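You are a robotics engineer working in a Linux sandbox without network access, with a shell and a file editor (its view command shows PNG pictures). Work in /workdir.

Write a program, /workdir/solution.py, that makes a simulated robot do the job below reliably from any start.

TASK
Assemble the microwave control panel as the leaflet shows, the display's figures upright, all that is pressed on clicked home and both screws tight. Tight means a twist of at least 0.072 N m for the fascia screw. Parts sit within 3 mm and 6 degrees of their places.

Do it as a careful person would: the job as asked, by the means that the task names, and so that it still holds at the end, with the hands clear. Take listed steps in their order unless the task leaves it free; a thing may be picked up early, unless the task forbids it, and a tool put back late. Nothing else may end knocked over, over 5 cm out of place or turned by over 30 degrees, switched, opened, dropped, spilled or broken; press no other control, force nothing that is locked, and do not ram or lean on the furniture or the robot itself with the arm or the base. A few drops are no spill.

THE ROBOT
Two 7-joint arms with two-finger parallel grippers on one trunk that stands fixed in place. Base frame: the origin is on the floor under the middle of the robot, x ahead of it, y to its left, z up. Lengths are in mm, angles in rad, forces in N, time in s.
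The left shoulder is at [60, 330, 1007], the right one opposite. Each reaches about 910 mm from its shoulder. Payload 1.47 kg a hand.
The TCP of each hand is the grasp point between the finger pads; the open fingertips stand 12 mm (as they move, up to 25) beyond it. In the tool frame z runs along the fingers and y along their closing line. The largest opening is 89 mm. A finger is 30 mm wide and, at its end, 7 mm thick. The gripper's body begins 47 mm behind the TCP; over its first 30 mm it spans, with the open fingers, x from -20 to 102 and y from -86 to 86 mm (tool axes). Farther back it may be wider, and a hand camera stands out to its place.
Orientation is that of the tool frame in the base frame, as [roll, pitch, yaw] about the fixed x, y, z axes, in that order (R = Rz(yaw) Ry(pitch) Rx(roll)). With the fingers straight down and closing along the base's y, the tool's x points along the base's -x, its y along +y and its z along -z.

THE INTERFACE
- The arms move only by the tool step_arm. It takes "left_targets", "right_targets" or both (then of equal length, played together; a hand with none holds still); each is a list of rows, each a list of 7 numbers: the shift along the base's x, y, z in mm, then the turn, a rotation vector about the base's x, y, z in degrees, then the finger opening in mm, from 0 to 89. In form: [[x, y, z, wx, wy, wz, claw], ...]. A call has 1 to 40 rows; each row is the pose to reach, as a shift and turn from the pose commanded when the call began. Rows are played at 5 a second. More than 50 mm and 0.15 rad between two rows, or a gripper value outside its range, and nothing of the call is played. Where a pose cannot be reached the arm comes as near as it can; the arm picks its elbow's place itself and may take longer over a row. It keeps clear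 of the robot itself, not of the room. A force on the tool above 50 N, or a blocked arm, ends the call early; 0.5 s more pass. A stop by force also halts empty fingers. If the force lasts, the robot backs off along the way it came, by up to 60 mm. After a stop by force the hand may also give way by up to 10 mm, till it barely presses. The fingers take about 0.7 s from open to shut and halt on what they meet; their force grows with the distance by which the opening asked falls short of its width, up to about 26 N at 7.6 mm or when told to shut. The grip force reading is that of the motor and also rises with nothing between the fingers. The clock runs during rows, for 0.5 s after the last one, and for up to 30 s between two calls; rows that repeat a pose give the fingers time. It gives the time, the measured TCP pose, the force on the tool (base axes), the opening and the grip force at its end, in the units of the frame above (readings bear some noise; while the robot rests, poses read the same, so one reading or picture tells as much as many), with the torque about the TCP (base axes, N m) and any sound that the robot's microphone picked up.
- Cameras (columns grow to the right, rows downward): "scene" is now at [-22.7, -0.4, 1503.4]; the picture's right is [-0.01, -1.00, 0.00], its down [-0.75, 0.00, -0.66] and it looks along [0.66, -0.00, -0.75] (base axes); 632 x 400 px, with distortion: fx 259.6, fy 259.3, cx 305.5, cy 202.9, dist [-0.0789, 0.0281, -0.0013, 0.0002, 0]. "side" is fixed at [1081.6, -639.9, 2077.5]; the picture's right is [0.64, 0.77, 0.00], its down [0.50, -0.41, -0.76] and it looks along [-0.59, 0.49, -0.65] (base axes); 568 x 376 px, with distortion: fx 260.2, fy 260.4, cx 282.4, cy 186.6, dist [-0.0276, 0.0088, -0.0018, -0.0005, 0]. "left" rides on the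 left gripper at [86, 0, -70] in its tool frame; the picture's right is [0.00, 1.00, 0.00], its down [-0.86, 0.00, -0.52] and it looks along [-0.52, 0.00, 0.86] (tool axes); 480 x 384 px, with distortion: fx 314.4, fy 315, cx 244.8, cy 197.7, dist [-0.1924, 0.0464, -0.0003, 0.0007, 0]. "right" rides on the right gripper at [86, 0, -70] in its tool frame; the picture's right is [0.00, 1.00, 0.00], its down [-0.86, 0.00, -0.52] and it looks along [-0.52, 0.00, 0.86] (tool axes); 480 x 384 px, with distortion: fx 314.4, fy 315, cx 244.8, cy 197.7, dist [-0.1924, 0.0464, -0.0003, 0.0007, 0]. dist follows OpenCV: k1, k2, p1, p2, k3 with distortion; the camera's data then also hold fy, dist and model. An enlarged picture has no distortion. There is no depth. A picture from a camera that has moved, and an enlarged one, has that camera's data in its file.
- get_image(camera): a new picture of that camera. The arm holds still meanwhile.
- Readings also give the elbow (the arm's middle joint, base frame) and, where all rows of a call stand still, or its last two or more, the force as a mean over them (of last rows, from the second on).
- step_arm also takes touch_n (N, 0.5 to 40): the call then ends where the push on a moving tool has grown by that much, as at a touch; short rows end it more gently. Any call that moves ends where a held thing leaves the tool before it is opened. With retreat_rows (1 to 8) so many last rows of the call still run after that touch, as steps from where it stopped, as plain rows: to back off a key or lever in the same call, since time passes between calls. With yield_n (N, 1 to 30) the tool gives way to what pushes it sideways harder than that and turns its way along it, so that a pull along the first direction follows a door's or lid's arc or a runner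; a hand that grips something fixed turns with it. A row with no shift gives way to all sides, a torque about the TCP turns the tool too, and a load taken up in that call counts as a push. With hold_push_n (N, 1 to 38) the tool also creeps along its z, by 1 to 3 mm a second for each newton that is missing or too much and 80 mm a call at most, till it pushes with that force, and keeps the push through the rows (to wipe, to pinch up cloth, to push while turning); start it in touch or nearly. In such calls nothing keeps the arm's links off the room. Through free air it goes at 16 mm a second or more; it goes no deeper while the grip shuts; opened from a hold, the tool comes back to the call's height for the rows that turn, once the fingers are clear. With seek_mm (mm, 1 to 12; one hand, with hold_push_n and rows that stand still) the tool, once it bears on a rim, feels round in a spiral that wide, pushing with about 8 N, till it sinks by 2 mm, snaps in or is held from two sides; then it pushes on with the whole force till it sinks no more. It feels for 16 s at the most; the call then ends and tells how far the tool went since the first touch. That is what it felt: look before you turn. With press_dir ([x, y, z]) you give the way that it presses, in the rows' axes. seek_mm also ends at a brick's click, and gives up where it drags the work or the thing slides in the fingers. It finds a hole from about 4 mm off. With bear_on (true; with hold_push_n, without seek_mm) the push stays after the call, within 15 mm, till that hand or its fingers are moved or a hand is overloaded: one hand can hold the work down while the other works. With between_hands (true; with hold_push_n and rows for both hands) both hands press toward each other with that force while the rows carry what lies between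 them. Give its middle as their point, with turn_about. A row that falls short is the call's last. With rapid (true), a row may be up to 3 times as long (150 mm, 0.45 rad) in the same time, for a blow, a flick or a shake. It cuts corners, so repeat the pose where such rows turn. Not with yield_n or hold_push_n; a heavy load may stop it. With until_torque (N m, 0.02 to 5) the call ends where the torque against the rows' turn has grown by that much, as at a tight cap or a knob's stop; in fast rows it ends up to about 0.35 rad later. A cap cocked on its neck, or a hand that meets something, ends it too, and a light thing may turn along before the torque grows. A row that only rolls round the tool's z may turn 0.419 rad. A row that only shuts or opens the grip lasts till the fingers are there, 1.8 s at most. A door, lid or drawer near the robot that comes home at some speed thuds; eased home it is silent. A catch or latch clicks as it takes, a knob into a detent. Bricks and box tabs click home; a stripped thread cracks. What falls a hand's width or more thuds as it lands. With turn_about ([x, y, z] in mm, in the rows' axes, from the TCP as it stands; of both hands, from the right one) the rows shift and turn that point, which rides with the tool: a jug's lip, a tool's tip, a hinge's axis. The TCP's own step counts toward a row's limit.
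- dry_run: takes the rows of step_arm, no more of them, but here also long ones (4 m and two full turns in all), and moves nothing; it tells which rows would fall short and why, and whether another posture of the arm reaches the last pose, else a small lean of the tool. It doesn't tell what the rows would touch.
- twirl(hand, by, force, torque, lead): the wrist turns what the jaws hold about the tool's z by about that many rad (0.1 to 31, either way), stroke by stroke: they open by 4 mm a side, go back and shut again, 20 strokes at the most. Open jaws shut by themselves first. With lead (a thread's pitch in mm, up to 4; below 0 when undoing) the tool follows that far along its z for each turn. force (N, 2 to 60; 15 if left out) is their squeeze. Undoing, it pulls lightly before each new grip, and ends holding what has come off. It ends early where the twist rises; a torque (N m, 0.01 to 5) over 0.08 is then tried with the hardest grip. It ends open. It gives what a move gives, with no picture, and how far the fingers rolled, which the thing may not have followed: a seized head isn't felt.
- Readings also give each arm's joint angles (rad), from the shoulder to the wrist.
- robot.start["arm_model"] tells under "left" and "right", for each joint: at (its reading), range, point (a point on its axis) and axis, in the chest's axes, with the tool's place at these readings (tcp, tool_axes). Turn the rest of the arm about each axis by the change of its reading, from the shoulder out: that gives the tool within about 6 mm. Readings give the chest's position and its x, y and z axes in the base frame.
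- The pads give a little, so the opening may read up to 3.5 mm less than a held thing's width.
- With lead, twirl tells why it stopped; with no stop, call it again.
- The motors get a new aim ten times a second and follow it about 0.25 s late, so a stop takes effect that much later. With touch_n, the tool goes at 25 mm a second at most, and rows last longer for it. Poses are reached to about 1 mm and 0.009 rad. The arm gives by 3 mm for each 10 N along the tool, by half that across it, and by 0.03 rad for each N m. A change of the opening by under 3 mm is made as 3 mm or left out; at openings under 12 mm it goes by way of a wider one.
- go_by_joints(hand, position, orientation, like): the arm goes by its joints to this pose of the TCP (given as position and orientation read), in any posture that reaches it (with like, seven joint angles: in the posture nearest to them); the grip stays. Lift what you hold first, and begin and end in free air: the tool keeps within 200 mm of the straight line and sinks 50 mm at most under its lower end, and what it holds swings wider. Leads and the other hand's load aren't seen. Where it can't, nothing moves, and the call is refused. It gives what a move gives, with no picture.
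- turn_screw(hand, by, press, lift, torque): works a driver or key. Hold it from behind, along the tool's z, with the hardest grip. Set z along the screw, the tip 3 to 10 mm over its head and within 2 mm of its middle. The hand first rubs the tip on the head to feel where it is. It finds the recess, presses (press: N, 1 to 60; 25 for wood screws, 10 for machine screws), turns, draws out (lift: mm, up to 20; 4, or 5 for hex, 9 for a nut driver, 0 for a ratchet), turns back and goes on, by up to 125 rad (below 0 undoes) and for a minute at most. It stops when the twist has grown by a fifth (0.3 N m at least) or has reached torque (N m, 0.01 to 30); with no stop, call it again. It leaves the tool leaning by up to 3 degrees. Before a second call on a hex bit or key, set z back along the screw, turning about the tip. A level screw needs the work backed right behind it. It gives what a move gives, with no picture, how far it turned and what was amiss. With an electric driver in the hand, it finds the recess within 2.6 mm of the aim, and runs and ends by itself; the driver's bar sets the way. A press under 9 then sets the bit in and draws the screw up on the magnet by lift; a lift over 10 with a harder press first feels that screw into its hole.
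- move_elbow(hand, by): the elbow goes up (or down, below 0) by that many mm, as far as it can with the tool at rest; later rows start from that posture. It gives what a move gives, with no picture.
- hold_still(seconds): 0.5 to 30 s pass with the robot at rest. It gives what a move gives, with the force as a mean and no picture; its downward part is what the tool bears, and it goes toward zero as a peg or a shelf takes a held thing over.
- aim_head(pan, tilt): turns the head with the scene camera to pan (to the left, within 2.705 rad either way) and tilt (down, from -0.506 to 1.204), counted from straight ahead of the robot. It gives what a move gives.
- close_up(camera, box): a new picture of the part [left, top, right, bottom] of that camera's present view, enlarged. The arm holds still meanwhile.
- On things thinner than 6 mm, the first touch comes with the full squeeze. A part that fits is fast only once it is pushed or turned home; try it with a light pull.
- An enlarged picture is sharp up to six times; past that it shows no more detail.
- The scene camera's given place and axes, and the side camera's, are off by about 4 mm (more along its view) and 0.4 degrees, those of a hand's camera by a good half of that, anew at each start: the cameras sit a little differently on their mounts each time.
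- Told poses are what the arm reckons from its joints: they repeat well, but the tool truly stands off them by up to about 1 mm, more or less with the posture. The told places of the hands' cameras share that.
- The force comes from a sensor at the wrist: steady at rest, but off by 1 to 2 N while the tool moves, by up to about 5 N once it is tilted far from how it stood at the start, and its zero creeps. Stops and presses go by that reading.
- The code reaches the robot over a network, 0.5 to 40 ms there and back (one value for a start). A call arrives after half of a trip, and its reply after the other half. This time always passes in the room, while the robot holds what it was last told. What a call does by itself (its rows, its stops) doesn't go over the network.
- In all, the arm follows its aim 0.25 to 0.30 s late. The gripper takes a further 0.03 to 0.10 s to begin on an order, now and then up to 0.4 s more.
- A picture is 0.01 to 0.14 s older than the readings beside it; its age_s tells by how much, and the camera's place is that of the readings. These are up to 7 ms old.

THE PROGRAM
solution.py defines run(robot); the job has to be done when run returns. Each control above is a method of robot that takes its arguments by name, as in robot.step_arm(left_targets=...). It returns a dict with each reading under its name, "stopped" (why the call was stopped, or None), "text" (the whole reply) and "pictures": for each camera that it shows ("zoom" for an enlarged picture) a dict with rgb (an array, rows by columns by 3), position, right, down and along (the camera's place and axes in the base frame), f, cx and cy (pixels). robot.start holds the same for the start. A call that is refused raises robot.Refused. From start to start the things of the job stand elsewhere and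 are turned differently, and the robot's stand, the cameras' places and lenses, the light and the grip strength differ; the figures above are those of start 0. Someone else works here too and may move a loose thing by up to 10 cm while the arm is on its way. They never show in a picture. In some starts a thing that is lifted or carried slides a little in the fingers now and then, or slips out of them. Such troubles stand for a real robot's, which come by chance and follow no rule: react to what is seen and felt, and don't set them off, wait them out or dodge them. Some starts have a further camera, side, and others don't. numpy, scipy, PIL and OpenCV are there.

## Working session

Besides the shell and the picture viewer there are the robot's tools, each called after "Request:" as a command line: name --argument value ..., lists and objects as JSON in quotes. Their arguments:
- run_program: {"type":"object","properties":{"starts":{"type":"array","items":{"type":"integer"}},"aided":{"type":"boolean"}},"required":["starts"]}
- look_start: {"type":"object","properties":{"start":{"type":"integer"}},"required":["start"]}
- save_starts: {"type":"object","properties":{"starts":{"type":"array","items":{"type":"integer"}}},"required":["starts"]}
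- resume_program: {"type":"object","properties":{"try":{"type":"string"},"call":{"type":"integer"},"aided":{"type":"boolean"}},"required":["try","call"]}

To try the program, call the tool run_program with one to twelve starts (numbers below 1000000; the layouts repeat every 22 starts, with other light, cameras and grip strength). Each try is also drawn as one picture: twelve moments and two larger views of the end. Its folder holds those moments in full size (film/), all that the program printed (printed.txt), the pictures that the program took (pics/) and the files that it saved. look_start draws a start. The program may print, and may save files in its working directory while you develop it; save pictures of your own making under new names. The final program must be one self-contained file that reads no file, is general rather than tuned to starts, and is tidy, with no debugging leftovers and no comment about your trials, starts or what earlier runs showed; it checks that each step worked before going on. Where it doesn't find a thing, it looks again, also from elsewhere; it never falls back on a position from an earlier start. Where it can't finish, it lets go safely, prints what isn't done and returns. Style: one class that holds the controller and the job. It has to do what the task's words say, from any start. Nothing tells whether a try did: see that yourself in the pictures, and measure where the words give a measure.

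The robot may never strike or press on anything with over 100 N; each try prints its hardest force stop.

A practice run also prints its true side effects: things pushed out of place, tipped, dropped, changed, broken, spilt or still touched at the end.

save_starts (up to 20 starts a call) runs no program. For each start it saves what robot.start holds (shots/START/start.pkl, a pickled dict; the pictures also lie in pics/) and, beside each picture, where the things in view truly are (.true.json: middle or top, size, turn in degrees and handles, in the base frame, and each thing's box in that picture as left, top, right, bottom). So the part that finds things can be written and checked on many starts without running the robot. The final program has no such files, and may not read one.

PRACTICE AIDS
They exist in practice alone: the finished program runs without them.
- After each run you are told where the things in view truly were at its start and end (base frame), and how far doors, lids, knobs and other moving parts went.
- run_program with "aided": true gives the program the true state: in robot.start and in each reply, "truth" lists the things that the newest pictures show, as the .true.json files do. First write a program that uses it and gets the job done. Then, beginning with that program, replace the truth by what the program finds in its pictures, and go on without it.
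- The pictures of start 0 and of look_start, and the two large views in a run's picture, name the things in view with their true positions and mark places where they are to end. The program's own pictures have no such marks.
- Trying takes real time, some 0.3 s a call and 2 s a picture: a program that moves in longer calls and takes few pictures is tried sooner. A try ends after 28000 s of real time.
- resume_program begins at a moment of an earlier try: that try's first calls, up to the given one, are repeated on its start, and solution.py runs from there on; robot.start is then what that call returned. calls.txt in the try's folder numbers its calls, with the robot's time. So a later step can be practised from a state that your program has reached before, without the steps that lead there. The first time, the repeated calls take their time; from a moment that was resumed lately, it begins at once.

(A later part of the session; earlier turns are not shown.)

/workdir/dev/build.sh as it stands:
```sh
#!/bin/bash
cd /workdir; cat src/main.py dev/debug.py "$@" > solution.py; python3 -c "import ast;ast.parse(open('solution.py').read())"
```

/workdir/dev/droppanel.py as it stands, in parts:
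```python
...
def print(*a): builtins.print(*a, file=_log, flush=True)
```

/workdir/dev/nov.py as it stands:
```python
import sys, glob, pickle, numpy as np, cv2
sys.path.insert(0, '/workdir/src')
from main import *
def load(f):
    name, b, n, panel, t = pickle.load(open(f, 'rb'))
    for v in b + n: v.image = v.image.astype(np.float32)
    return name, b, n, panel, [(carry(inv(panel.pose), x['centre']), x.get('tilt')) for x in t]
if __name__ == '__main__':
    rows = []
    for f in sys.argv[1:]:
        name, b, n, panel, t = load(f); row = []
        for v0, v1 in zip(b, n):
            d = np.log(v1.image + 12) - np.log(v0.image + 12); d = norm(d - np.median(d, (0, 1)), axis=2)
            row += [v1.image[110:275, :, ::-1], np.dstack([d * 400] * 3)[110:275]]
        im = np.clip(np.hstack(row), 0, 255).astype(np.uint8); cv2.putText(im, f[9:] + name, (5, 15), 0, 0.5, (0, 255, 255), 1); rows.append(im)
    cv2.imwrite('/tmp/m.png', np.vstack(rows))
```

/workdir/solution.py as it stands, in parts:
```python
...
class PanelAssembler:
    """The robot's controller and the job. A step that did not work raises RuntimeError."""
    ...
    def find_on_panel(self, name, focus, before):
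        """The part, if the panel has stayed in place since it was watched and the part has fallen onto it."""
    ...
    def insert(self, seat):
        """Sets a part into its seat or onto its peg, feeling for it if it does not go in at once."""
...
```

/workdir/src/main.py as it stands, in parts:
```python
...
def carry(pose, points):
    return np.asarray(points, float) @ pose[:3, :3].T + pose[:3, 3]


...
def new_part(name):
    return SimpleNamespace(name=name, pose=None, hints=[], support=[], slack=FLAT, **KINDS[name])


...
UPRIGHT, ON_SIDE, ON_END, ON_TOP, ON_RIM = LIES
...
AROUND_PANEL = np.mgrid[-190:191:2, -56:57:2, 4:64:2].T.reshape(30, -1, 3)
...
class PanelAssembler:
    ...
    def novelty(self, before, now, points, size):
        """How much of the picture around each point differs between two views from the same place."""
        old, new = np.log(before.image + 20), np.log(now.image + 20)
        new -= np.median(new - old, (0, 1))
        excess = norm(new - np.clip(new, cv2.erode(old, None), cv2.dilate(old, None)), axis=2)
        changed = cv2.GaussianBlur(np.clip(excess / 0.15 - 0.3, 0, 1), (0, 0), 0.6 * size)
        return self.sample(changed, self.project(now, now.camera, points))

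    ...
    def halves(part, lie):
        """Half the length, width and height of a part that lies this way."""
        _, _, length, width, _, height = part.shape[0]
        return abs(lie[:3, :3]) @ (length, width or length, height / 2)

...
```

Request:
run_program --starts '[0,1,2,3,4,11,12,13,14,15,16,17]' --aided true

```text
start 0: the program crashed; ended at 0 s after 0 calls; force stops 0; side effects: none; picture: runs/106_start0/film.png
truly, at the start (base frame, mm): panel housing middle [608.0, 13.0, 759.0], turned -72.0 degrees; panel circuit board middle [741.0, 29.0, 768.0], turned -89.0 degrees; panel fascia middle [818.0, 6.0, 755.0], turned -93.0 degrees; display module middle [625.0, 312.0, 751.0], turned -60.0 degrees; plug-in relay middle [672.0, 218.0, 748.0], turned -90.0 degrees; plug-in relay middle [593.0, 395.0, 748.0], turned -120.0 degrees; buzzer middle [641.0, 413.0, 747.0], turned -75.0 degrees; blue panel button middle [744.0, -180.0, 746.0], turned -92.0 degrees; yellow panel button middle [567.0, -229.0, 746.0], turned -113.0 degrees; white panel button middle [641.0, -315.0, 746.0], turned -109.0 degrees; red panel button middle [698.0, -195.0, 746.0], turned -86.0 degrees; green panel button middle [557.0, -271.0, 746.0], turned -89.0 degrees; panel knob middle [688.0, 324.0, 748.0], turned -73.0 degrees; panel knob middle [762.0, 415.0, 748.0], turned -73.0 degrees; fascia screw middle [720.0, -250.0, 757.0], turned -116.0 degrees
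truly, at the end (base frame, mm): panel housing middle [608.0, 13.0, 759.0], turned -72.0 degrees; panel circuit board middle [741.0, 29.0, 768.0], turned -89.0 degrees; panel fascia middle [818.0, 6.0, 755.0], turned -93.0 degrees; display module middle [625.0, 312.0, 751.0], turned -60.0 degrees; plug-in relay middle [672.0, 218.0, 748.0], turned -90.0 degrees; plug-in relay middle [593.0, 395.0, 748.0], turned -120.0 degrees; buzzer middle [641.0, 413.0, 747.0], turned -75.0 degrees; blue panel button middle [744.0, -180.0, 746.0], turned -92.0 degrees; yellow panel button middle [567.0, -229.0, 746.0], turned -113.0 degrees; white panel button middle [641.0, -315.0, 746.0], turned -109.0 degrees; red panel button middle [698.0, -195.0, 746.0], turned -86.0 degrees; green panel button middle [557.0, -271.0, 746.0], turned -89.0 degrees; panel knob middle [688.0, 324.0, 748.0], turned -73.0 degrees; panel knob middle [762.0, 415.0, 748.0], turned -73.0 degrees; fascia screw middle [720.0, -250.0, 757.0], turned -116.0 degrees
Traceback (most recent call last):
  File "solution.py", line 1528, in run
    if not any(k in step[0] for k in skip) and not d.attempt(*step):
                                                   ~~~~~~~~~^^^^^^^
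  File "solution.py", line 1473, in _attempt
    s.log('STEP', s.step, what); r = PanelAssembler.attempt(s, what, action, *a); s.checkpoint(f'real {_time.time() - s.t0:.0f}'); return r
    ~~~~~^^^^^^^^^^^^^^^^^^^^^^
  File "solution.py", line 1388, in log
    def log(s, *a): print(f"{s.calls:4d} {s.state['t']:6.1f}", *a, file=s.file, flush=True)
                    ~~~~~^^^^^^^^^^^^^^^^^^^^^^^^^^^^^^^^^^^^^^^^^^^^^^^^^^^^^^^^^^^^^^^^^^
TypeError: print() got an unexpected keyword argument 'file'

start 1: the program crashed; ended at 0 s after 0 calls; force stops 0; side effects: none; picture: runs/106_start1/film.png
truly, at the start (base frame, mm): panel housing middle [643.0, 70.0, 759.0], turned -85.0 degrees; panel circuit board middle [740.0, 50.0, 768.0], turned -90.0 degrees; panel fascia middle [822.0, 78.0, 755.0], turned -94.0 degrees; display module middle [610.0, 300.0, 751.0], turned -63.0 degrees; plug-in relay middle [678.0, 282.0, 748.0], turned -82.0 degrees; plug-in relay middle [628.0, 366.0, 748.0], turned -71.0 degrees; buzzer middle [603.0, 447.0, 747.0], turned -50.0 degrees; blue panel button middle [741.0, -251.0, 746.0], turned -63.0 degrees; yellow panel button middle [564.0, -164.0, 746.0], turned -86.0 degrees; white panel button middle [602.0, -272.0, 746.0], turned -88.0 degrees; red panel button middle [707.0, -153.0, 746.0], turned -95.0 degrees; green panel button middle [719.0, -193.0, 746.0], turned -88.0 degrees; panel knob middle [719.0, 332.0, 748.0], turned -116.0 degrees; panel knob middle [774.0, 387.0, 748.0], turned -104.0 degrees; fascia screw middle [772.0, -192.0, 757.0], turned -98.0 degrees; purple screwdriver middle [615.0, -378.0, 755.0], turned 14.0 degrees
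truly, at the end (base frame, mm): panel housing middle [643.0, 70.0, 759.0], turned -85.0 degrees; panel circuit board middle [740.0, 50.0, 768.0], turned -90.0 degrees; panel fascia middle [822.0, 78.0, 755.0], turned -94.0 degrees; display module middle [610.0, 300.0, 751.0], turned -63.0 degrees; plug-in relay middle [678.0, 282.0, 748.0], turned -82.0 degrees; plug-in relay middle [628.0, 366.0, 748.0], turned -71.0 degrees; buzzer middle [603.0, 447.0, 747.0], turned -50.0 degrees; blue panel button middle [741.0, -251.0, 746.0], turned -63.0 degrees; yellow panel button middle [564.0, -164.0, 746.0], turned -86.0 degrees; white panel button middle [602.0, -272.0, 746.0], turned -88.0 degrees; red panel button middle [707.0, -153.0, 746.0], turned -95.0 degrees; green panel button middle [719.0, -193.0, 746.0], turned -88.0 degrees; panel knob middle [719.0, 332.0, 748.0], turned -116.0 degrees; panel knob middle [774.0, 387.0, 748.0], turned -104.0 degrees; fascia screw middle [772.0, -192.0, 757.0], turned -98.0 degrees; purple screwdriver middle [615.0, -378.0, 755.0], turned 14.0 degrees
Traceback (most recent call last):
  File "solution.py", line 1528, in run
    if not any(k in step[0] for k in skip) and not d.attempt(*step):
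                                                   ~~~~~~~~~^^^^^^^
  File "solution.py", line 1473, in _attempt
    s.log('STEP', s.step, what); r = PanelAssembler.attempt(s, what, action, *a); s.checkpoint(f'real {_time.time() - s.t0:.0f}'); return r
    ~~~~~^^^^^^^^^^^^^^^^^^^^^^
  File "solution.py", line 1388, in log
    def log(s, *a): print(f"{s.calls:4d} {s.state['t']:6.1f}", *a, file=s.file, flush=True)
                    ~~~~~^^^^^^^^^^^^^^^^^^^^^^^^^^^^^^^^^^^^^^^^^^^^^^^^^^^^^^^^^^^^^^^^^^
TypeError: print() got an unexpected keyword argument 'file'

start 2: the program crashed; ended at 0 s after 0 calls; force stops 0; side effects: none; picture: runs/106_start2/film.png
truly, at the start (base frame, mm): panel housing middle [600.0, 32.0, 759.0], turned -97.0 degrees; panel circuit board middle [718.0, 21.0, 768.0], turned -87.0 degrees; panel fascia middle [824.0, -54.0, 755.0], turned -93.0 degrees; display module middle [612.0, 343.0, 751.0], turned -100.0 degrees; plug-in relay middle [732.0, 205.0, 748.0], turned -79.0 degrees; plug-in relay middle [568.0, 387.0, 748.0], turned -124.0 degrees; buzzer middle [678.0, 403.0, 747.0], turned -108.0 degrees; blue panel button middle [549.0, -196.0, 746.0], turned -95.0 degrees; yellow panel button middle [611.0, -200.0, 746.0], turned -116.0 degrees; white panel button middle [664.0, -299.0, 746.0], turned -104.0 degrees; red panel button middle [653.0, -212.0, 746.0], turned -93.0 degrees; green panel button middle [592.0, -274.0, 746.0], turned -109.0 degrees; panel knob middle [676.0, 345.0, 748.0], turned -118.0 degrees; panel knob middle [744.0, 299.0, 748.0], turned -100.0 degrees; fascia screw middle [704.0, -194.0, 757.0], turned -75.0 degrees; fascia screw middle [713.0, -229.0, 757.0], turned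 -75.0 degrees
truly, at the end (base frame, mm): panel housing middle [600.0, 32.0, 759.0], turned -97.0 degrees; panel circuit board middle [718.0, 21.0, 768.0], turned -87.0 degrees; panel fascia middle [824.0, -54.0, 755.0], turned -93.0 degrees; display module middle [612.0, 343.0, 751.0], turned -100.0 degrees; plug-in relay middle [732.0, 205.0, 748.0], turned -79.0 degrees; plug-in relay middle [568.0, 387.0, 748.0], turned -124.0 degrees; buzzer middle [678.0, 403.0, 747.0], turned -108.0 degrees; blue panel button middle [549.0, -196.0, 746.0], turned -95.0 degrees; yellow panel button middle [611.0, -200.0, 746.0], turned -116.0 degrees; white panel button middle [664.0, -299.0, 746.0], turned -104.0 degrees; red panel button middle [653.0, -212.0, 746.0], turned -93.0 degrees; green panel button middle [592.0, -274.0, 746.0], turned -109.0 degrees; panel knob middle [676.0, 345.0, 748.0], turned -118.0 degrees; panel knob middle [744.0, 299.0, 748.0], turned -100.0 degrees; fascia screw middle [704.0, -194.0, 757.0], turned -75.0 degrees; fascia screw middle [713.0, -229.0, 757.0], turned -75.0 degrees
Traceback (most recent call last):
  File "solution.py", line 1528, in run
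    if not any(k in step[0] for k in skip) and not d.attempt(*step):
                                                   ~~~~~~~~~^^^^^^^
  File "solution.py", line 1473, in _attempt
    s.log('STEP', s.step, what); r = PanelAssembler.attempt(s, what, action, *a); s.checkpoint(f'real {_time.time() - s.t0:.0f}'); return r
    ~~~~~^^^^^^^^^^^^^^^^^^^^^^
  File "solution.py", line 1388, in log
    def log(s, *a): print(f"{s.calls:4d} {s.state['t']:6.1f}", *a, file=s.file, flush=True)
                    ~~~~~^^^^^^^^^^^^^^^^^^^^^^^^^^^^^^^^^^^^^^^^^^^^^^^^^^^^^^^^^^^^^^^^^^
TypeError: print() got an unexpected keyword argument 'file'

start 3: the program crashed; ended at 0 s after 0 calls; force stops 0; side effects: none; picture: runs/106_start3/film.png
truly, at the start (base frame, mm): panel housing middle [611.0, 50.0, 759.0], turned -90.0 degrees; panel circuit board middle [749.0, 17.0, 768.0], turned -89.0 degrees; panel fascia middle [832.0, -16.0, 755.0], turned -86.0 degrees; display module middle [643.0, 307.0, 751.0], turned -116.0 degrees; plug-in relay middle [783.0, 197.0, 748.0], turned -71.0 degrees; plug-in relay middle [633.0, 391.0, 748.0], turned -59.0 degrees; buzzer middle [715.0, 407.0, 747.0], turned -118.0 degrees; blue panel button middle [575.0, -203.0, 746.0], turned -80.0 degrees; yellow panel button middle [542.0, -155.0, 746.0], turned -72.0 degrees; white panel button middle [525.0, -214.0, 746.0], turned -115.0 degrees; red panel button middle [693.0, -98.0, 746.0], turned -67.0 degrees; green panel button middle [559.0, -250.0, 746.0], turned -73.0 degrees; panel knob middle [730.0, 234.0, 748.0], turned -76.0 degrees; panel knob middle [858.0, 368.0, 748.0], turned -123.0 degrees; fascia screw middle [734.0, -177.0, 757.0], turned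 -82.0 degrees; fascia screw middle [738.0, -212.0, 757.0], turned -82.0 degrees
truly, at the end (base frame, mm): panel housing middle [611.0, 50.0, 759.0], turned -90.0 degrees; panel circuit board middle [749.0, 17.0, 768.0], turned -89.0 degrees; panel fascia middle [832.0, -16.0, 755.0], turned -86.0 degrees; display module middle [643.0, 307.0, 751.0], turned -116.0 degrees; plug-in relay middle [783.0, 197.0, 748.0], turned -71.0 degrees; plug-in relay middle [633.0, 391.0, 748.0], turned -59.0 degrees; buzzer middle [715.0, 407.0, 747.0], turned -118.0 degrees; blue panel button middle [575.0, -203.0, 746.0], turned -80.0 degrees; yellow panel button middle [542.0, -155.0, 746.0], turned -72.0 degrees; white panel button middle [525.0, -214.0, 746.0], turned -115.0 degrees; red panel button middle [693.0, -98.0, 746.0], turned -67.0 degrees; green panel button middle [559.0, -250.0, 746.0], turned -73.0 degrees; panel knob middle [730.0, 234.0, 748.0], turned -76.0 degrees; panel knob middle [858.0, 368.0, 748.0], turned -123.0 degrees; fascia screw middle [734.0, -177.0, 757.0], turned -82.0 degrees; fascia screw middle [738.0, -212.0, 757.0], turned -82.0 degrees
Traceback (most recent call last):
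  File "solution.py", line 1528, in run
    if not any(k in step[0] for k in skip) and not d.attempt(*step):
                                                   ~~~~~~~~~^^^^^^^
  File "solution.py", line 1473, in _attempt
    s.log('STEP', s.step, what); r = PanelAssembler.attempt(s, what, action, *a); s.checkpoint(f'real {_time.time() - s.t0:.0f}'); return r
    ~~~~~^^^^^^^^^^^^^^^^^^^^^^
  File "solution.py", line 1388, in log
    def log(s, *a): print(f"{s.calls:4d} {s.state['t']:6.1f}", *a, file=s.file, flush=True)
                    ~~~~~^^^^^^^^^^^^^^^^^^^^^^^^^^^^^^^^^^^^^^^^^^^^^^^^^^^^^^^^^^^^^^^^^^
TypeError: print() got an unexpected keyword argument 'file'

start 4: the program crashed; ended at 0 s after 0 calls; force stops 0; side effects: none; picture: runs/106_start4/film.png
truly, at the start (base frame, mm): panel housing middle [598.0, 49.0, 759.0], turned -85.0 degrees; panel circuit board middle [707.0, 88.0, 768.0], turned -91.0 degrees; panel fascia middle [830.0, 46.0, 755.0], turned -89.0 degrees; display module middle [606.0, 310.0, 751.0], turned -68.0 degrees; plug-in relay middle [680.0, 269.0, 748.0], turned -100.0 degrees; plug-in relay middle [787.0, 247.0, 748.0], turned -101.0 degrees; buzzer middle [725.0, 401.0, 747.0], turned -118.0 degrees; blue panel button middle [756.0, -140.0, 746.0], turned -100.0 degrees; yellow panel button middle [524.0, -90.0, 746.0], turned -91.0 degrees; white panel button middle [618.0, -206.0, 746.0], turned -123.0 degrees; red panel button middle [622.0, -162.0, 746.0], turned -118.0 degrees; green panel button middle [565.0, -277.0, 746.0], turned -99.0 degrees; panel knob middle [901.0, 199.0, 748.0], turned -100.0 degrees; panel knob middle [646.0, 376.0, 748.0], turned -67.0 degrees; fascia screw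 middle [730.0, -211.0, 757.0], turned -103.0 degrees; fascia screw middle [722.0, -246.0, 757.0], turned -103.0 degrees
truly, at the end (base frame, mm): panel housing middle [598.0, 49.0, 759.0], turned -85.0 degrees; panel circuit board middle [707.0, 88.0, 768.0], turned -91.0 degrees; panel fascia middle [830.0, 46.0, 755.0], turned -89.0 degrees; display module middle [606.0, 310.0, 751.0], turned -68.0 degrees; plug-in relay middle [680.0, 269.0, 748.0], turned -100.0 degrees; plug-in relay middle [787.0, 247.0, 748.0], turned -101.0 degrees; buzzer middle [725.0, 401.0, 747.0], turned -118.0 degrees; blue panel button middle [756.0, -140.0, 746.0], turned -100.0 degrees; yellow panel button middle [524.0, -90.0, 746.0], turned -91.0 degrees; white panel button middle [618.0, -206.0, 746.0], turned -123.0 degrees; red panel button middle [622.0, -162.0, 746.0], turned -118.0 degrees; green panel button middle [565.0, -277.0, 746.0], turned -99.0 degrees; panel knob middle [901.0, 199.0, 748.0], turned -100.0 degrees; panel knob middle [646.0, 376.0, 748.0], turned -67.0 degrees; fascia screw middle [730.0, -211.0, 757.0], turned -103.0 degrees; fascia screw middle [722.0, -246.0, 757.0], turned -103.0 degrees
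Traceback (most recent call last):
  File "solution.py", line 1528, in run
    if not any(k in step[0] for k in skip) and not d.attempt(*step):
                                                   ~~~~~~~~~^^^^^^^
  File "solution.py", line 1473, in _attempt
    s.log('STEP', s.step, what); r = PanelAssembler.attempt(s, what, action, *a); s.checkpoint(f'real {_time.time() - s.t0:.0f}'); return r
    ~~~~~^^^^^^^^^^^^^^^^^^^^^^
  File "solution.py", line 1388, in log
    def log(s, *a): print(f"{s.calls:4d} {s.state['t']:6.1f}", *a, file=s.file, flush=True)
                    ~~~~~^^^^^^^^^^^^^^^^^^^^^^^^^^^^^^^^^^^^^^^^^^^^^^^^^^^^^^^^^^^^^^^^^^
TypeError: print() got an unexpected keyword argument 'file'

start 11: the program crashed; ended at 0 s after 0 calls; force stops 0; side effects: none; picture: runs/106_start11/film.png
truly, at the start (base frame, mm): panel housing middle [632.0, 78.0, 759.0], turned -94.0 degrees; panel circuit board middle [731.0, 55.0, 768.0], turned -88.0 degrees; panel fascia middle [855.0, 30.0, 755.0], turned -100.0 degrees; display module middle [544.0, 259.0, 751.0], turned -74.0 degrees; plug-in relay middle [727.0, 315.0, 748.0], turned -116.0 degrees; plug-in relay middle [640.0, 287.0, 748.0], turned -115.0 degrees; buzzer middle [605.0, 410.0, 747.0], turned -124.0 degrees; blue panel button middle [607.0, -140.0, 746.0], turned -60.0 degrees; yellow panel button middle [551.0, -61.0, 746.0], turned -61.0 degrees; white panel button middle [668.0, -306.0, 746.0], turned -112.0 degrees; red panel button middle [557.0, -150.0, 746.0], turned -80.0 degrees; green panel button middle [650.0, -238.0, 746.0], turned -115.0 degrees; panel knob middle [801.0, 313.0, 748.0], turned -94.0 degrees; panel knob middle [749.0, 364.0, 748.0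], turned -101.0 degrees; fascia screw middle [715.0, -230.0, 757.0], turned -85.0 degrees
truly, at the end (base frame, mm): panel housing middle [632.0, 78.0, 759.0], turned -94.0 degrees; panel circuit board middle [731.0, 55.0, 768.0], turned -88.0 degrees; panel fascia middle [855.0, 30.0, 755.0], turned -100.0 degrees; display module middle [544.0, 259.0, 751.0], turned -74.0 degrees; plug-in relay middle [727.0, 315.0, 748.0], turned -116.0 degrees; plug-in relay middle [640.0, 287.0, 748.0], turned -115.0 degrees; buzzer middle [605.0, 410.0, 747.0], turned -124.0 degrees; blue panel button middle [607.0, -140.0, 746.0], turned -60.0 degrees; yellow panel button middle [551.0, -61.0, 746.0], turned -61.0 degrees; white panel button middle [668.0, -306.0, 746.0], turned -112.0 degrees; red panel button middle [557.0, -150.0, 746.0], turned -80.0 degrees; green panel button middle [650.0, -238.0, 746.0], turned -115.0 degrees; panel knob middle [801.0, 313.0, 748.0], turned -94.0 degrees; panel knob middle [749.0, 364.0, 748.0], turned -101.0 degrees; fascia screw middle [715.0, -230.0, 757.0], turned -85.0 degrees
Traceback (most recent call last):
  File "solution.py", line 1528, in run
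    if not any(k in step[0] for k in skip) and not d.attempt(*step):
                                                   ~~~~~~~~~^^^^^^^
  File "solution.py", line 1473, in _attempt
    s.log('STEP', s.step, what); r = PanelAssembler.attempt(s, what, action, *a); s.checkpoint(f'real {_time.time() - s.t0:.0f}'); return r
    ~~~~~^^^^^^^^^^^^^^^^^^^^^^
  File "solution.py", line 1388, in log
    def log(s, *a): print(f"{s.calls:4d} {s.state['t']:6.1f}", *a, file=s.file, flush=True)
                    ~~~~~^^^^^^^^^^^^^^^^^^^^^^^^^^^^^^^^^^^^^^^^^^^^^^^^^^^^^^^^^^^^^^^^^^
TypeError: print() got an unexpected keyword argument 'file'

start 12: the program crashed; ended at 0 s after 0 calls; force stops 0; side effects: none; picture: runs/106_start12/film.png
truly, at the start (base frame, mm): panel housing middle [637.0, 59.0, 759.0], turned -93.0 degrees; panel circuit board middle [747.0, 68.0, 768.0], turned -87.0 degrees; panel fascia middle [862.0, 84.0, 755.0], turned -87.0 degrees; display module middle [607.0, 334.0, 751.0], turned -103.0 degrees; plug-in relay middle [562.0, 171.0, 748.0], turned -68.0 degrees; plug-in relay middle [643.0, 275.0, 748.0], turned -62.0 degrees; buzzer middle [763.0, 308.0, 747.0], turned -76.0 degrees; blue panel button middle [691.0, -273.0, 746.0], turned -99.0 degrees; yellow panel button middle [539.0, -201.0, 746.0], turned -60.0 degrees; white panel button middle [552.0, -258.0, 746.0], turned -102.0 degrees; red panel button middle [665.0, -206.0, 746.0], turned -90.0 degrees; green panel button middle [624.0, -157.0, 746.0], turned -123.0 degrees; panel knob middle [726.0, 262.0, 748.0], turned -74.0 degrees; panel knob middle [781.0, 375.0, 748.0], turned -109.0 degrees; board rest middle [747.0, 68.0, 745.0], turned -87.0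 degrees
truly, at the end (base frame, mm): panel housing middle [637.0, 59.0, 759.0], turned -93.0 degrees; panel circuit board middle [747.0, 68.0, 768.0], turned -87.0 degrees; panel fascia middle [862.0, 84.0, 755.0], turned -87.0 degrees; display module middle [607.0, 334.0, 751.0], turned -103.0 degrees; plug-in relay middle [562.0, 171.0, 748.0], turned -68.0 degrees; plug-in relay middle [643.0, 275.0, 748.0], turned -62.0 degrees; buzzer middle [763.0, 308.0, 747.0], turned -76.0 degrees; blue panel button middle [691.0, -273.0, 746.0], turned -99.0 degrees; yellow panel button middle [539.0, -201.0, 746.0], turned -60.0 degrees; white panel button middle [552.0, -258.0, 746.0], turned -102.0 degrees; red panel button middle [665.0, -206.0, 746.0], turned -90.0 degrees; green panel button middle [624.0, -157.0, 746.0], turned -123.0 degrees; panel knob middle [726.0, 262.0, 748.0], turned -74.0 degrees; panel knob middle [781.0, 375.0, 748.0], turned -109.0 degrees; board rest middle [747.0, 68.0, 745.0], turned -87.0 degrees
Traceback (most recent call last):
  File "solution.py", line 1528, in run
    if not any(k in step[0] for k in skip) and not d.attempt(*step):
                                                   ~~~~~~~~~^^^^^^^
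  File "solution.py", line 1473, in _attempt
    s.log('STEP', s.step, what); r = PanelAssembler.attempt(s, what, action, *a); s.checkpoint(f'real {_time.time() - s.t0:.0f}'); return r
    ~~~~~^^^^^^^^^^^^^^^^^^^^^^
  File "solution.py", line 1388, in log
    def log(s, *a): print(f"{s.calls:4d} {s.state['t']:6.1f}", *a, file=s.file, flush=True)
                    ~~~~~^^^^^^^^^^^^^^^^^^^^^^^^^^^^^^^^^^^^^^^^^^^^^^^^^^^^^^^^^^^^^^^^^^
TypeError: print() got an unexpected keyword argument 'file'

start 13: the program crashed; ended at 0 s after 0 calls; force stops 0; side effects: none; picture: runs/106_start13/film.png
truly, at the start (base frame, mm): panel housing middle [620.0, 48.0, 759.0], turned -96.0 degrees; panel circuit board middle [732.0, 14.0, 768.0], turned -86.0 degrees; panel fascia middle [812.0, 47.0, 755.0], turned -91.0 degrees; display module middle [594.0, 326.0, 751.0], turned -102.0 degrees; plug-in relay middle [663.0, 261.0, 748.0], turned -88.0 degrees; plug-in relay middle [643.0, 380.0, 748.0], turned -112.0 degrees; buzzer middle [661.0, 438.0, 747.0], turned -124.0 degrees; blue panel button middle [526.0, -161.0, 746.0], turned -98.0 degrees; yellow panel button middle [620.0, -186.0, 746.0], turned -72.0 degrees; white panel button middle [580.0, -300.0, 746.0], turned -72.0 degrees; red panel button middle [532.0, -70.0, 746.0], turned -94.0 degrees; green panel button middle [661.0, -189.0, 746.0], turned -80.0 degrees; panel knob middle [706.0, 321.0, 748.0], turned -104.0 degrees; panel knob middle [800.0, 298.0, 748.0], turned -87.0 degrees; fascia screw middle [772.0, -177.0, 757.0], turned -123.0 degrees; fascia screw middle [753.0, -208.0, 757.0], turned -123.0 degrees
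truly, at the end (base frame, mm): panel housing middle [620.0, 48.0, 759.0], turned -96.0 degrees; panel circuit board middle [732.0, 14.0, 768.0], turned -86.0 degrees; panel fascia middle [812.0, 47.0, 755.0], turned -91.0 degrees; display module middle [594.0, 326.0, 751.0], turned -102.0 degrees; plug-in relay middle [663.0, 261.0, 748.0], turned -88.0 degrees; plug-in relay middle [643.0, 380.0, 748.0], turned -112.0 degrees; buzzer middle [661.0, 438.0, 747.0], turned -124.0 degrees; blue panel button middle [526.0, -161.0, 746.0], turned -98.0 degrees; yellow panel button middle [620.0, -186.0, 746.0], turned -72.0 degrees; white panel button middle [580.0, -300.0, 746.0], turned -72.0 degrees; red panel button middle [532.0, -70.0, 746.0], turned -94.0 degrees; green panel button middle [661.0, -189.0, 746.0], turned -80.0 degrees; panel knob middle [706.0, 321.0, 748.0], turned -104.0 degrees; panel knob middle [800.0, 298.0, 748.0], turned -87.0 degrees; fascia screw middle [772.0, -177.0, 757.0], turned -123.0 degrees; fascia screw middle [753.0, -208.0, 757.0], turned -123.0 degrees
Traceback (most recent call last):
  File "solution.py", line 1528, in run
    if not any(k in step[0] for k in skip) and not d.attempt(*step):
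                                                   ~~~~~~~~~^^^^^^^
  File "solution.py", line 1473, in _attempt
    s.log('STEP', s.step, what); r = PanelAssembler.attempt(s, what, action, *a); s.checkpoint(f'real {_time.time() - s.t0:.0f}'); return r
    ~~~~~^^^^^^^^^^^^^^^^^^^^^^
  File "solution.py", line 1388, in log
    def log(s, *a): print(f"{s.calls:4d} {s.state['t']:6.1f}", *a, file=s.file, flush=True)
                    ~~~~~^^^^^^^^^^^^^^^^^^^^^^^^^^^^^^^^^^^^^^^^^^^^^^^^^^^^^^^^^^^^^^^^^^
TypeError: print() got an unexpected keyword argument 'file'

start 14: the program crashed; ended at 0 s after 0 calls; force stops 0; side effects: none; picture: runs/106_start14/film.png
truly, at the start (base frame, mm): panel housing middle [606.0, 15.0, 759.0], turned -100.0 degrees; panel circuit board middle [730.0, -7.0, 768.0], turned -97.0 degrees; panel fascia middle [827.0, -21.0, 755.0], turned -95.0 degrees; display module middle [537.0, 283.0, 751.0], turned -121.0 degrees; plug-in relay middle [770.0, 232.0, 748.0], turned -87.0 degrees; plug-in relay middle [623.0, 338.0, 748.0], turned -66.0 degrees; buzzer middle [676.0, 359.0, 747.0], turned -125.0 degrees; blue panel button middle [554.0, -218.0, 746.0], turned -95.0 degrees; yellow panel button middle [624.0, -202.0, 746.0], turned -95.0 degrees; white panel button middle [568.0, -287.0, 746.0], turned -68.0 degrees; red panel button middle [696.0, -216.0, 746.0], turned -85.0 degrees; green panel button middle [653.0, -242.0, 746.0], turned -72.0 degrees; panel knob middle [730.0, 227.0, 748.0], turned -96.0 degrees; panel knob middle [662.0, 232.0, 748.0], turned -66.0 degrees; fascia screw middle [750.0, -192.0, 757.0], turned -90.0 degrees; fascia screw middle [750.0, -228.0, 757.0], turned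 -90.0 degrees
truly, at the end (base frame, mm): panel housing middle [606.0, 15.0, 759.0], turned -100.0 degrees; panel circuit board middle [730.0, -7.0, 768.0], turned -97.0 degrees; panel fascia middle [827.0, -21.0, 755.0], turned -95.0 degrees; display module middle [537.0, 283.0, 751.0], turned -121.0 degrees; plug-in relay middle [770.0, 232.0, 748.0], turned -87.0 degrees; plug-in relay middle [623.0, 338.0, 748.0], turned -66.0 degrees; buzzer middle [676.0, 359.0, 747.0], turned -125.0 degrees; blue panel button middle [554.0, -218.0, 746.0], turned -95.0 degrees; yellow panel button middle [624.0, -202.0, 746.0], turned -95.0 degrees; white panel button middle [568.0, -287.0, 746.0], turned -68.0 degrees; red panel button middle [696.0, -216.0, 746.0], turned -85.0 degrees; green panel button middle [653.0, -242.0, 746.0], turned -72.0 degrees; panel knob middle [730.0, 227.0, 748.0], turned -96.0 degrees; panel knob middle [662.0, 232.0, 748.0], turned -66.0 degrees; fascia screw middle [750.0, -192.0, 757.0], turned -90.0 degrees; fascia screw middle [750.0, -228.0, 757.0], turned -90.0 degrees
Traceback (most recent call last):
  File "solution.py", line 1528, in run
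    if not any(k in step[0] for k in skip) and not d.attempt(*step):
                                                   ~~~~~~~~~^^^^^^^
  File "solution.py", line 1473, in _attempt
    s.log('STEP', s.step, what); r = PanelAssembler.attempt(s, what, action, *a); s.checkpoint(f'real {_time.time() - s.t0:.0f}'); return r
    ~~~~~^^^^^^^^^^^^^^^^^^^^^^
  File "solution.py", line 1388, in log
    def log(s, *a): print(f"{s.calls:4d} {s.state['t']:6.1f}", *a, file=s.file, flush=True)
                    ~~~~~^^^^^^^^^^^^^^^^^^^^^^^^^^^^^^^^^^^^^^^^^^^^^^^^^^^^^^^^^^^^^^^^^^
TypeError: print() got an unexpected keyword argument 'file'

start 15: the program crashed; ended at 0 s after 0 calls; force stops 0; side effects: none; picture: runs/106_start15/film.png
truly, at the start (base frame, mm): panel housing middle [608.0, 29.0, 759.0], turned -103.0 degrees; panel circuit board middle [758.0, 6.0, 768.0], turned -90.0 degrees; panel fascia middle [847.0, 67.0, 755.0], turned -85.0 degrees; display module middle [588.0, 342.0, 751.0], turned -109.0 degrees; plug-in relay middle [704.0, 245.0, 748.0], turned -79.0 degrees; plug-in relay middle [699.0, 355.0, 748.0], turned -59.0 degrees; buzzer middle [756.0, 369.0, 747.0], turned -115.0 degrees; blue panel button middle [568.0, -221.0, 746.0], turned -93.0 degrees; yellow panel button middle [603.0, -206.0, 746.0], turned -67.0 degrees; white panel button middle [517.0, -199.0, 746.0], turned -83.0 degrees; red panel button middle [640.0, -188.0, 746.0], turned -109.0 degrees; green panel button middle [528.0, -253.0, 746.0], turned -128.0 degrees; panel knob middle [755.0, 225.0, 748.0], turned -75.0 degrees; panel knob middle [821.0, 315.0, 748.0], turned -86.0 degrees; fascia screw middle [734.0, -199.0, 757.0], turned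 -116.0 degrees; fascia screw middle [718.0, -231.0, 757.0], turned -116.0 degrees
truly, at the end (base frame, mm): panel housing middle [608.0, 29.0, 759.0], turned -103.0 degrees; panel circuit board middle [758.0, 6.0, 768.0], turned -90.0 degrees; panel fascia middle [847.0, 67.0, 755.0], turned -85.0 degrees; display module middle [588.0, 342.0, 751.0], turned -109.0 degrees; plug-in relay middle [704.0, 245.0, 748.0], turned -79.0 degrees; plug-in relay middle [699.0, 355.0, 748.0], turned -59.0 degrees; buzzer middle [756.0, 369.0, 747.0], turned -115.0 degrees; blue panel button middle [568.0, -221.0, 746.0], turned -93.0 degrees; yellow panel button middle [603.0, -206.0, 746.0], turned -67.0 degrees; white panel button middle [517.0, -199.0, 746.0], turned -83.0 degrees; red panel button middle [640.0, -188.0, 746.0], turned -109.0 degrees; green panel button middle [528.0, -253.0, 746.0], turned -128.0 degrees; panel knob middle [755.0, 225.0, 748.0], turned -75.0 degrees; panel knob middle [821.0, 315.0, 748.0], turned -86.0 degrees; fascia screw middle [734.0, -199.0, 757.0], turned -116.0 degrees; fascia screw middle [718.0, -231.0, 757.0], turned -116.0 degrees
Traceback (most recent call last):
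  File "solution.py", line 1528, in run
    if not any(k in step[0] for k in skip) and not d.attempt(*step):
                                                   ~~~~~~~~~^^^^^^^
  File "solution.py", line 1473, in _attempt
    s.log('STEP', s.step, what); r = PanelAssembler.attempt(s, what, action, *a); s.checkpoint(f'real {_time.time() - s.t0:.0f}'); return r
    ~~~~~^^^^^^^^^^^^^^^^^^^^^^
  File "solution.py", line 1388, in log
    def log(s, *a): print(f"{s.calls:4d} {s.state['t']:6.1f}", *a, file=s.file, flush=True)
                    ~~~~~^^^^^^^^^^^^^^^^^^^^^^^^^^^^^^^^^^^^^^^^^^^^^^^^^^^^^^^^^^^^^^^^^^
TypeError: print() got an unexpected keyword argument 'file'

start 16: the program crashed; ended at 0 s after 0 calls; force stops 0; side effects: none; picture: runs/106_start16/film.png
truly, at the start (base frame, mm): panel housing middle [605.0, 22.0, 759.0], turned -98.0 degrees; panel circuit board middle [720.0, 94.0, 768.0], turned -90.0 degrees; panel fascia middle [823.0, -22.0, 755.0], turned -87.0 degrees; display module middle [605.0, 311.0, 751.0], turned -105.0 degrees; plug-in relay middle [776.0, 247.0, 748.0], turned -79.0 degrees; plug-in relay middle [716.0, 330.0, 748.0], turned -97.0 degrees; buzzer middle [723.0, 417.0, 747.0], turned -73.0 degrees; blue panel button middle [778.0, -245.0, 746.0], turned -107.0 degrees; yellow panel button middle [521.0, -108.0, 746.0], turned -74.0 degrees; white panel button middle [665.0, -329.0, 746.0], turned -114.0 degrees; red panel button middle [568.0, -196.0, 746.0], turned -101.0 degrees; green panel button middle [524.0, -193.0, 746.0], turned -111.0 degrees; panel knob middle [648.0, 238.0, 748.0], turned -101.0 degrees; panel knob middle [813.0, 379.0, 748.0], turned -82.0 degrees; fascia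 screw middle [739.0, -149.0, 757.0], turned -117.0 degrees; fascia screw middle [723.0, -181.0, 757.0], turned -117.0 degrees
truly, at the end (base frame, mm): panel housing middle [605.0, 22.0, 759.0], turned -98.0 degrees; panel circuit board middle [720.0, 94.0, 768.0], turned -90.0 degrees; panel fascia middle [823.0, -22.0, 755.0], turned -87.0 degrees; display module middle [605.0, 311.0, 751.0], turned -105.0 degrees; plug-in relay middle [776.0, 247.0, 748.0], turned -79.0 degrees; plug-in relay middle [716.0, 330.0, 748.0], turned -97.0 degrees; buzzer middle [723.0, 417.0, 747.0], turned -73.0 degrees; blue panel button middle [778.0, -245.0, 746.0], turned -107.0 degrees; yellow panel button middle [521.0, -108.0, 746.0], turned -74.0 degrees; white panel button middle [665.0, -329.0, 746.0], turned -114.0 degrees; red panel button middle [568.0, -196.0, 746.0], turned -101.0 degrees; green panel button middle [524.0, -193.0, 746.0], turned -111.0 degrees; panel knob middle [648.0, 238.0, 748.0], turned -101.0 degrees; panel knob middle [813.0, 379.0, 748.0], turned -82.0 degrees; fascia screw middle [739.0, -149.0, 757.0], turned -117.0 degrees; fascia screw middle [723.0, -181.0, 757.0], turned -117.0 degrees
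Traceback (most recent call last):
  File "solution.py", line 1528, in run
    if not any(k in step[0] for k in skip) and not d.attempt(*step):
                                                   ~~~~~~~~~^^^^^^^
  File "solution.py", line 1473, in _attempt
    s.log('STEP', s.step, what); r = PanelAssembler.attempt(s, what, action, *a); s.checkpoint(f'real {_time.time() - s.t0:.0f}'); return r
    ~~~~~^^^^^^^^^^^^^^^^^^^^^^
  File "solution.py", line 1388, in log
    def log(s, *a): print(f"{s.calls:4d} {s.state['t']:6.1f}", *a, file=s.file, flush=True)
                    ~~~~~^^^^^^^^^^^^^^^^^^^^^^^^^^^^^^^^^^^^^^^^^^^^^^^^^^^^^^^^^^^^^^^^^^
TypeError: print() got an unexpected keyword argument 'file'

start 17: the program crashed; ended at 0 s after 0 calls; force stops 0; side effects: none; picture: runs/106_start17/film.png
truly, at the start (base frame, mm): panel housing middle [601.0, 34.0, 759.0], turned -79.0 degrees; panel circuit board middle [732.0, 78.0, 768.0], turned -96.0 degrees; panel fascia middle [822.0, 81.0, 755.0], turned -92.0 degrees; display module middle [614.0, 340.0, 751.0], turned -125.0 degrees; plug-in relay middle [682.0, 265.0, 748.0], turned -101.0 degrees; plug-in relay middle [616.0, 242.0, 748.0], turned -87.0 degrees; buzzer middle [559.0, 348.0, 747.0], turned -58.0 degrees; blue panel button middle [711.0, -161.0, 746.0], turned -117.0 degrees; yellow panel button middle [554.0, -172.0, 746.0], turned -55.0 degrees; white panel button middle [741.0, -262.0, 746.0], turned -129.0 degrees; red panel button middle [606.0, -187.0, 746.0], turned -62.0 degrees; green panel button middle [631.0, -279.0, 746.0], turned -122.0 degrees; panel knob middle [773.0, 298.0, 748.0], turned -76.0 degrees; panel knob middle [841.0, 379.0, 748.0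], turned -123.0 degrees; fascia screw middle [760.0, -214.0, 757.0], turned -87.0 degrees
truly, at the end (base frame, mm): panel housing middle [601.0, 34.0, 759.0], turned -79.0 degrees; panel circuit board middle [732.0, 78.0, 768.0], turned -96.0 degrees; panel fascia middle [822.0, 81.0, 755.0], turned -92.0 degrees; display module middle [614.0, 340.0, 751.0], turned -125.0 degrees; plug-in relay middle [682.0, 265.0, 748.0], turned -101.0 degrees; plug-in relay middle [616.0, 242.0, 748.0], turned -87.0 degrees; buzzer middle [559.0, 348.0, 747.0], turned -58.0 degrees; blue panel button middle [711.0, -161.0, 746.0], turned -117.0 degrees; yellow panel button middle [554.0, -172.0, 746.0], turned -55.0 degrees; white panel button middle [741.0, -262.0, 746.0], turned -129.0 degrees; red panel button middle [606.0, -187.0, 746.0], turned -62.0 degrees; green panel button middle [631.0, -279.0, 746.0], turned -122.0 degrees; panel knob middle [773.0, 298.0, 748.0], turned -76.0 degrees; panel knob middle [841.0, 379.0, 748.0], turned -123.0 degrees; fascia screw middle [760.0, -214.0, 757.0], turned -87.0 degrees
Traceback (most recent call last):
  File "solution.py", line 1528, in run
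    if not any(k in step[0] for k in skip) and not d.attempt(*step):
                                                   ~~~~~~~~~^^^^^^^
  File "solution.py", line 1473, in _attempt
    s.log('STEP', s.step, what); r = PanelAssembler.attempt(s, what, action, *a); s.checkpoint(f'real {_time.time() - s.t0:.0f}'); return r
    ~~~~~^^^^^^^^^^^^^^^^^^^^^^
  File "solution.py", line 1388, in log
    def log(s, *a): print(f"{s.calls:4d} {s.state['t']:6.1f}", *a, file=s.file, flush=True)
                    ~~~~~^^^^^^^^^^^^^^^^^^^^^^^^^^^^^^^^^^^^^^^^^^^^^^^^^^^^^^^^^^^^^^^^^^
TypeError: print() got an unexpected keyword argument 'file'
```

```bash
cd /workdir && sed -i "s/^def print(\*a): .*/def print(*a, file=_log, flush=True): builtins.print(*a, file=file, flush=flush)/" dev/droppanel.py && dev/build.sh dev/droppanel.py && cat > /tmp/t.py <<'EOF'
import sys, os; sys.path.insert(0, '/workdir/dev')
from nov import *
os.chdir('/tmp'); import runpy; g = runpy.run_path('/workdir/solution.py'); g['print']('x'); 
for f in ('start2/nov0229', 'start3/nov0517', 'start17/nov0518'):
    name, b, n, panel, t = load(f'/workdir/runs/105_{f}.pkl')
    P = PanelAssembler.__new__(PanelAssembler); P.panel = panel
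    P.watch = lambda f: n; P.inspect_small = lambda h, p, g: (g, 0); P.overlook = lambda *a: n[0]
    r = P.find_on_panel(name, None, b)
    print(name, r and np.round((inv(panel.pose) @ r.pose)[:3, 3]), [np.round(x[0]) for x in t])
EOF
python3 /tmp/t.py
```

```text
screw None [array([-144.,    5.,   51.]), array([244., 145.,  17.])]
blue button None [array([ 44., -76.,   6.])]
white button None [array([69.,  0., 48.])]
```

```bash
cd /workdir && cat >> /tmp/t.py <<'EOF'
    size = P.halves(new_part(name), UPRIGHT)[1]
    score = np.prod([P.novelty(*pair, carry(panel.pose, AROUND_PANEL), size) for pair in zip(b, n)], 0)
    print(size, score.max(), AROUND_PANEL.reshape(-1, 3)[score.argmax()], b[0].blockers[0][0][0], n[0].blockers[0][0][0])
EOF
python3 /tmp/t.py; python3 dev/nov.py runs/105_start2/nov0229.pkl runs/105_start17/nov0518.pkl
```

```text
screw None [array([-144.,    5.,   51.]), array([244., 145.,  17.])]
4.4 0.9999999 [ 12 -56  26] (0, -7.0, 15, 7, -47, np.float64(24.2)) (0, -51.4, 15, 7, -47, np.float64(12.07857142857143))
blue button None [array([ 44., -76.,   6.])]
7.65 0.032083284 [-140  -28   44] (0, -51.4, 15, 7, -47, np.float64(12.07857142857143)) (0, -51.4, 15, 7, -47, np.float64(12.07857142857143))
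white button None [array([69.,  0., 48.])]
7.65 0.9991724 [-68 -56  30] (0, -17.35, 15, 7, -47, np.float64(24.986)) (0, -51.35, 15, 7, -47, np.float64(12.117857142857142))
```

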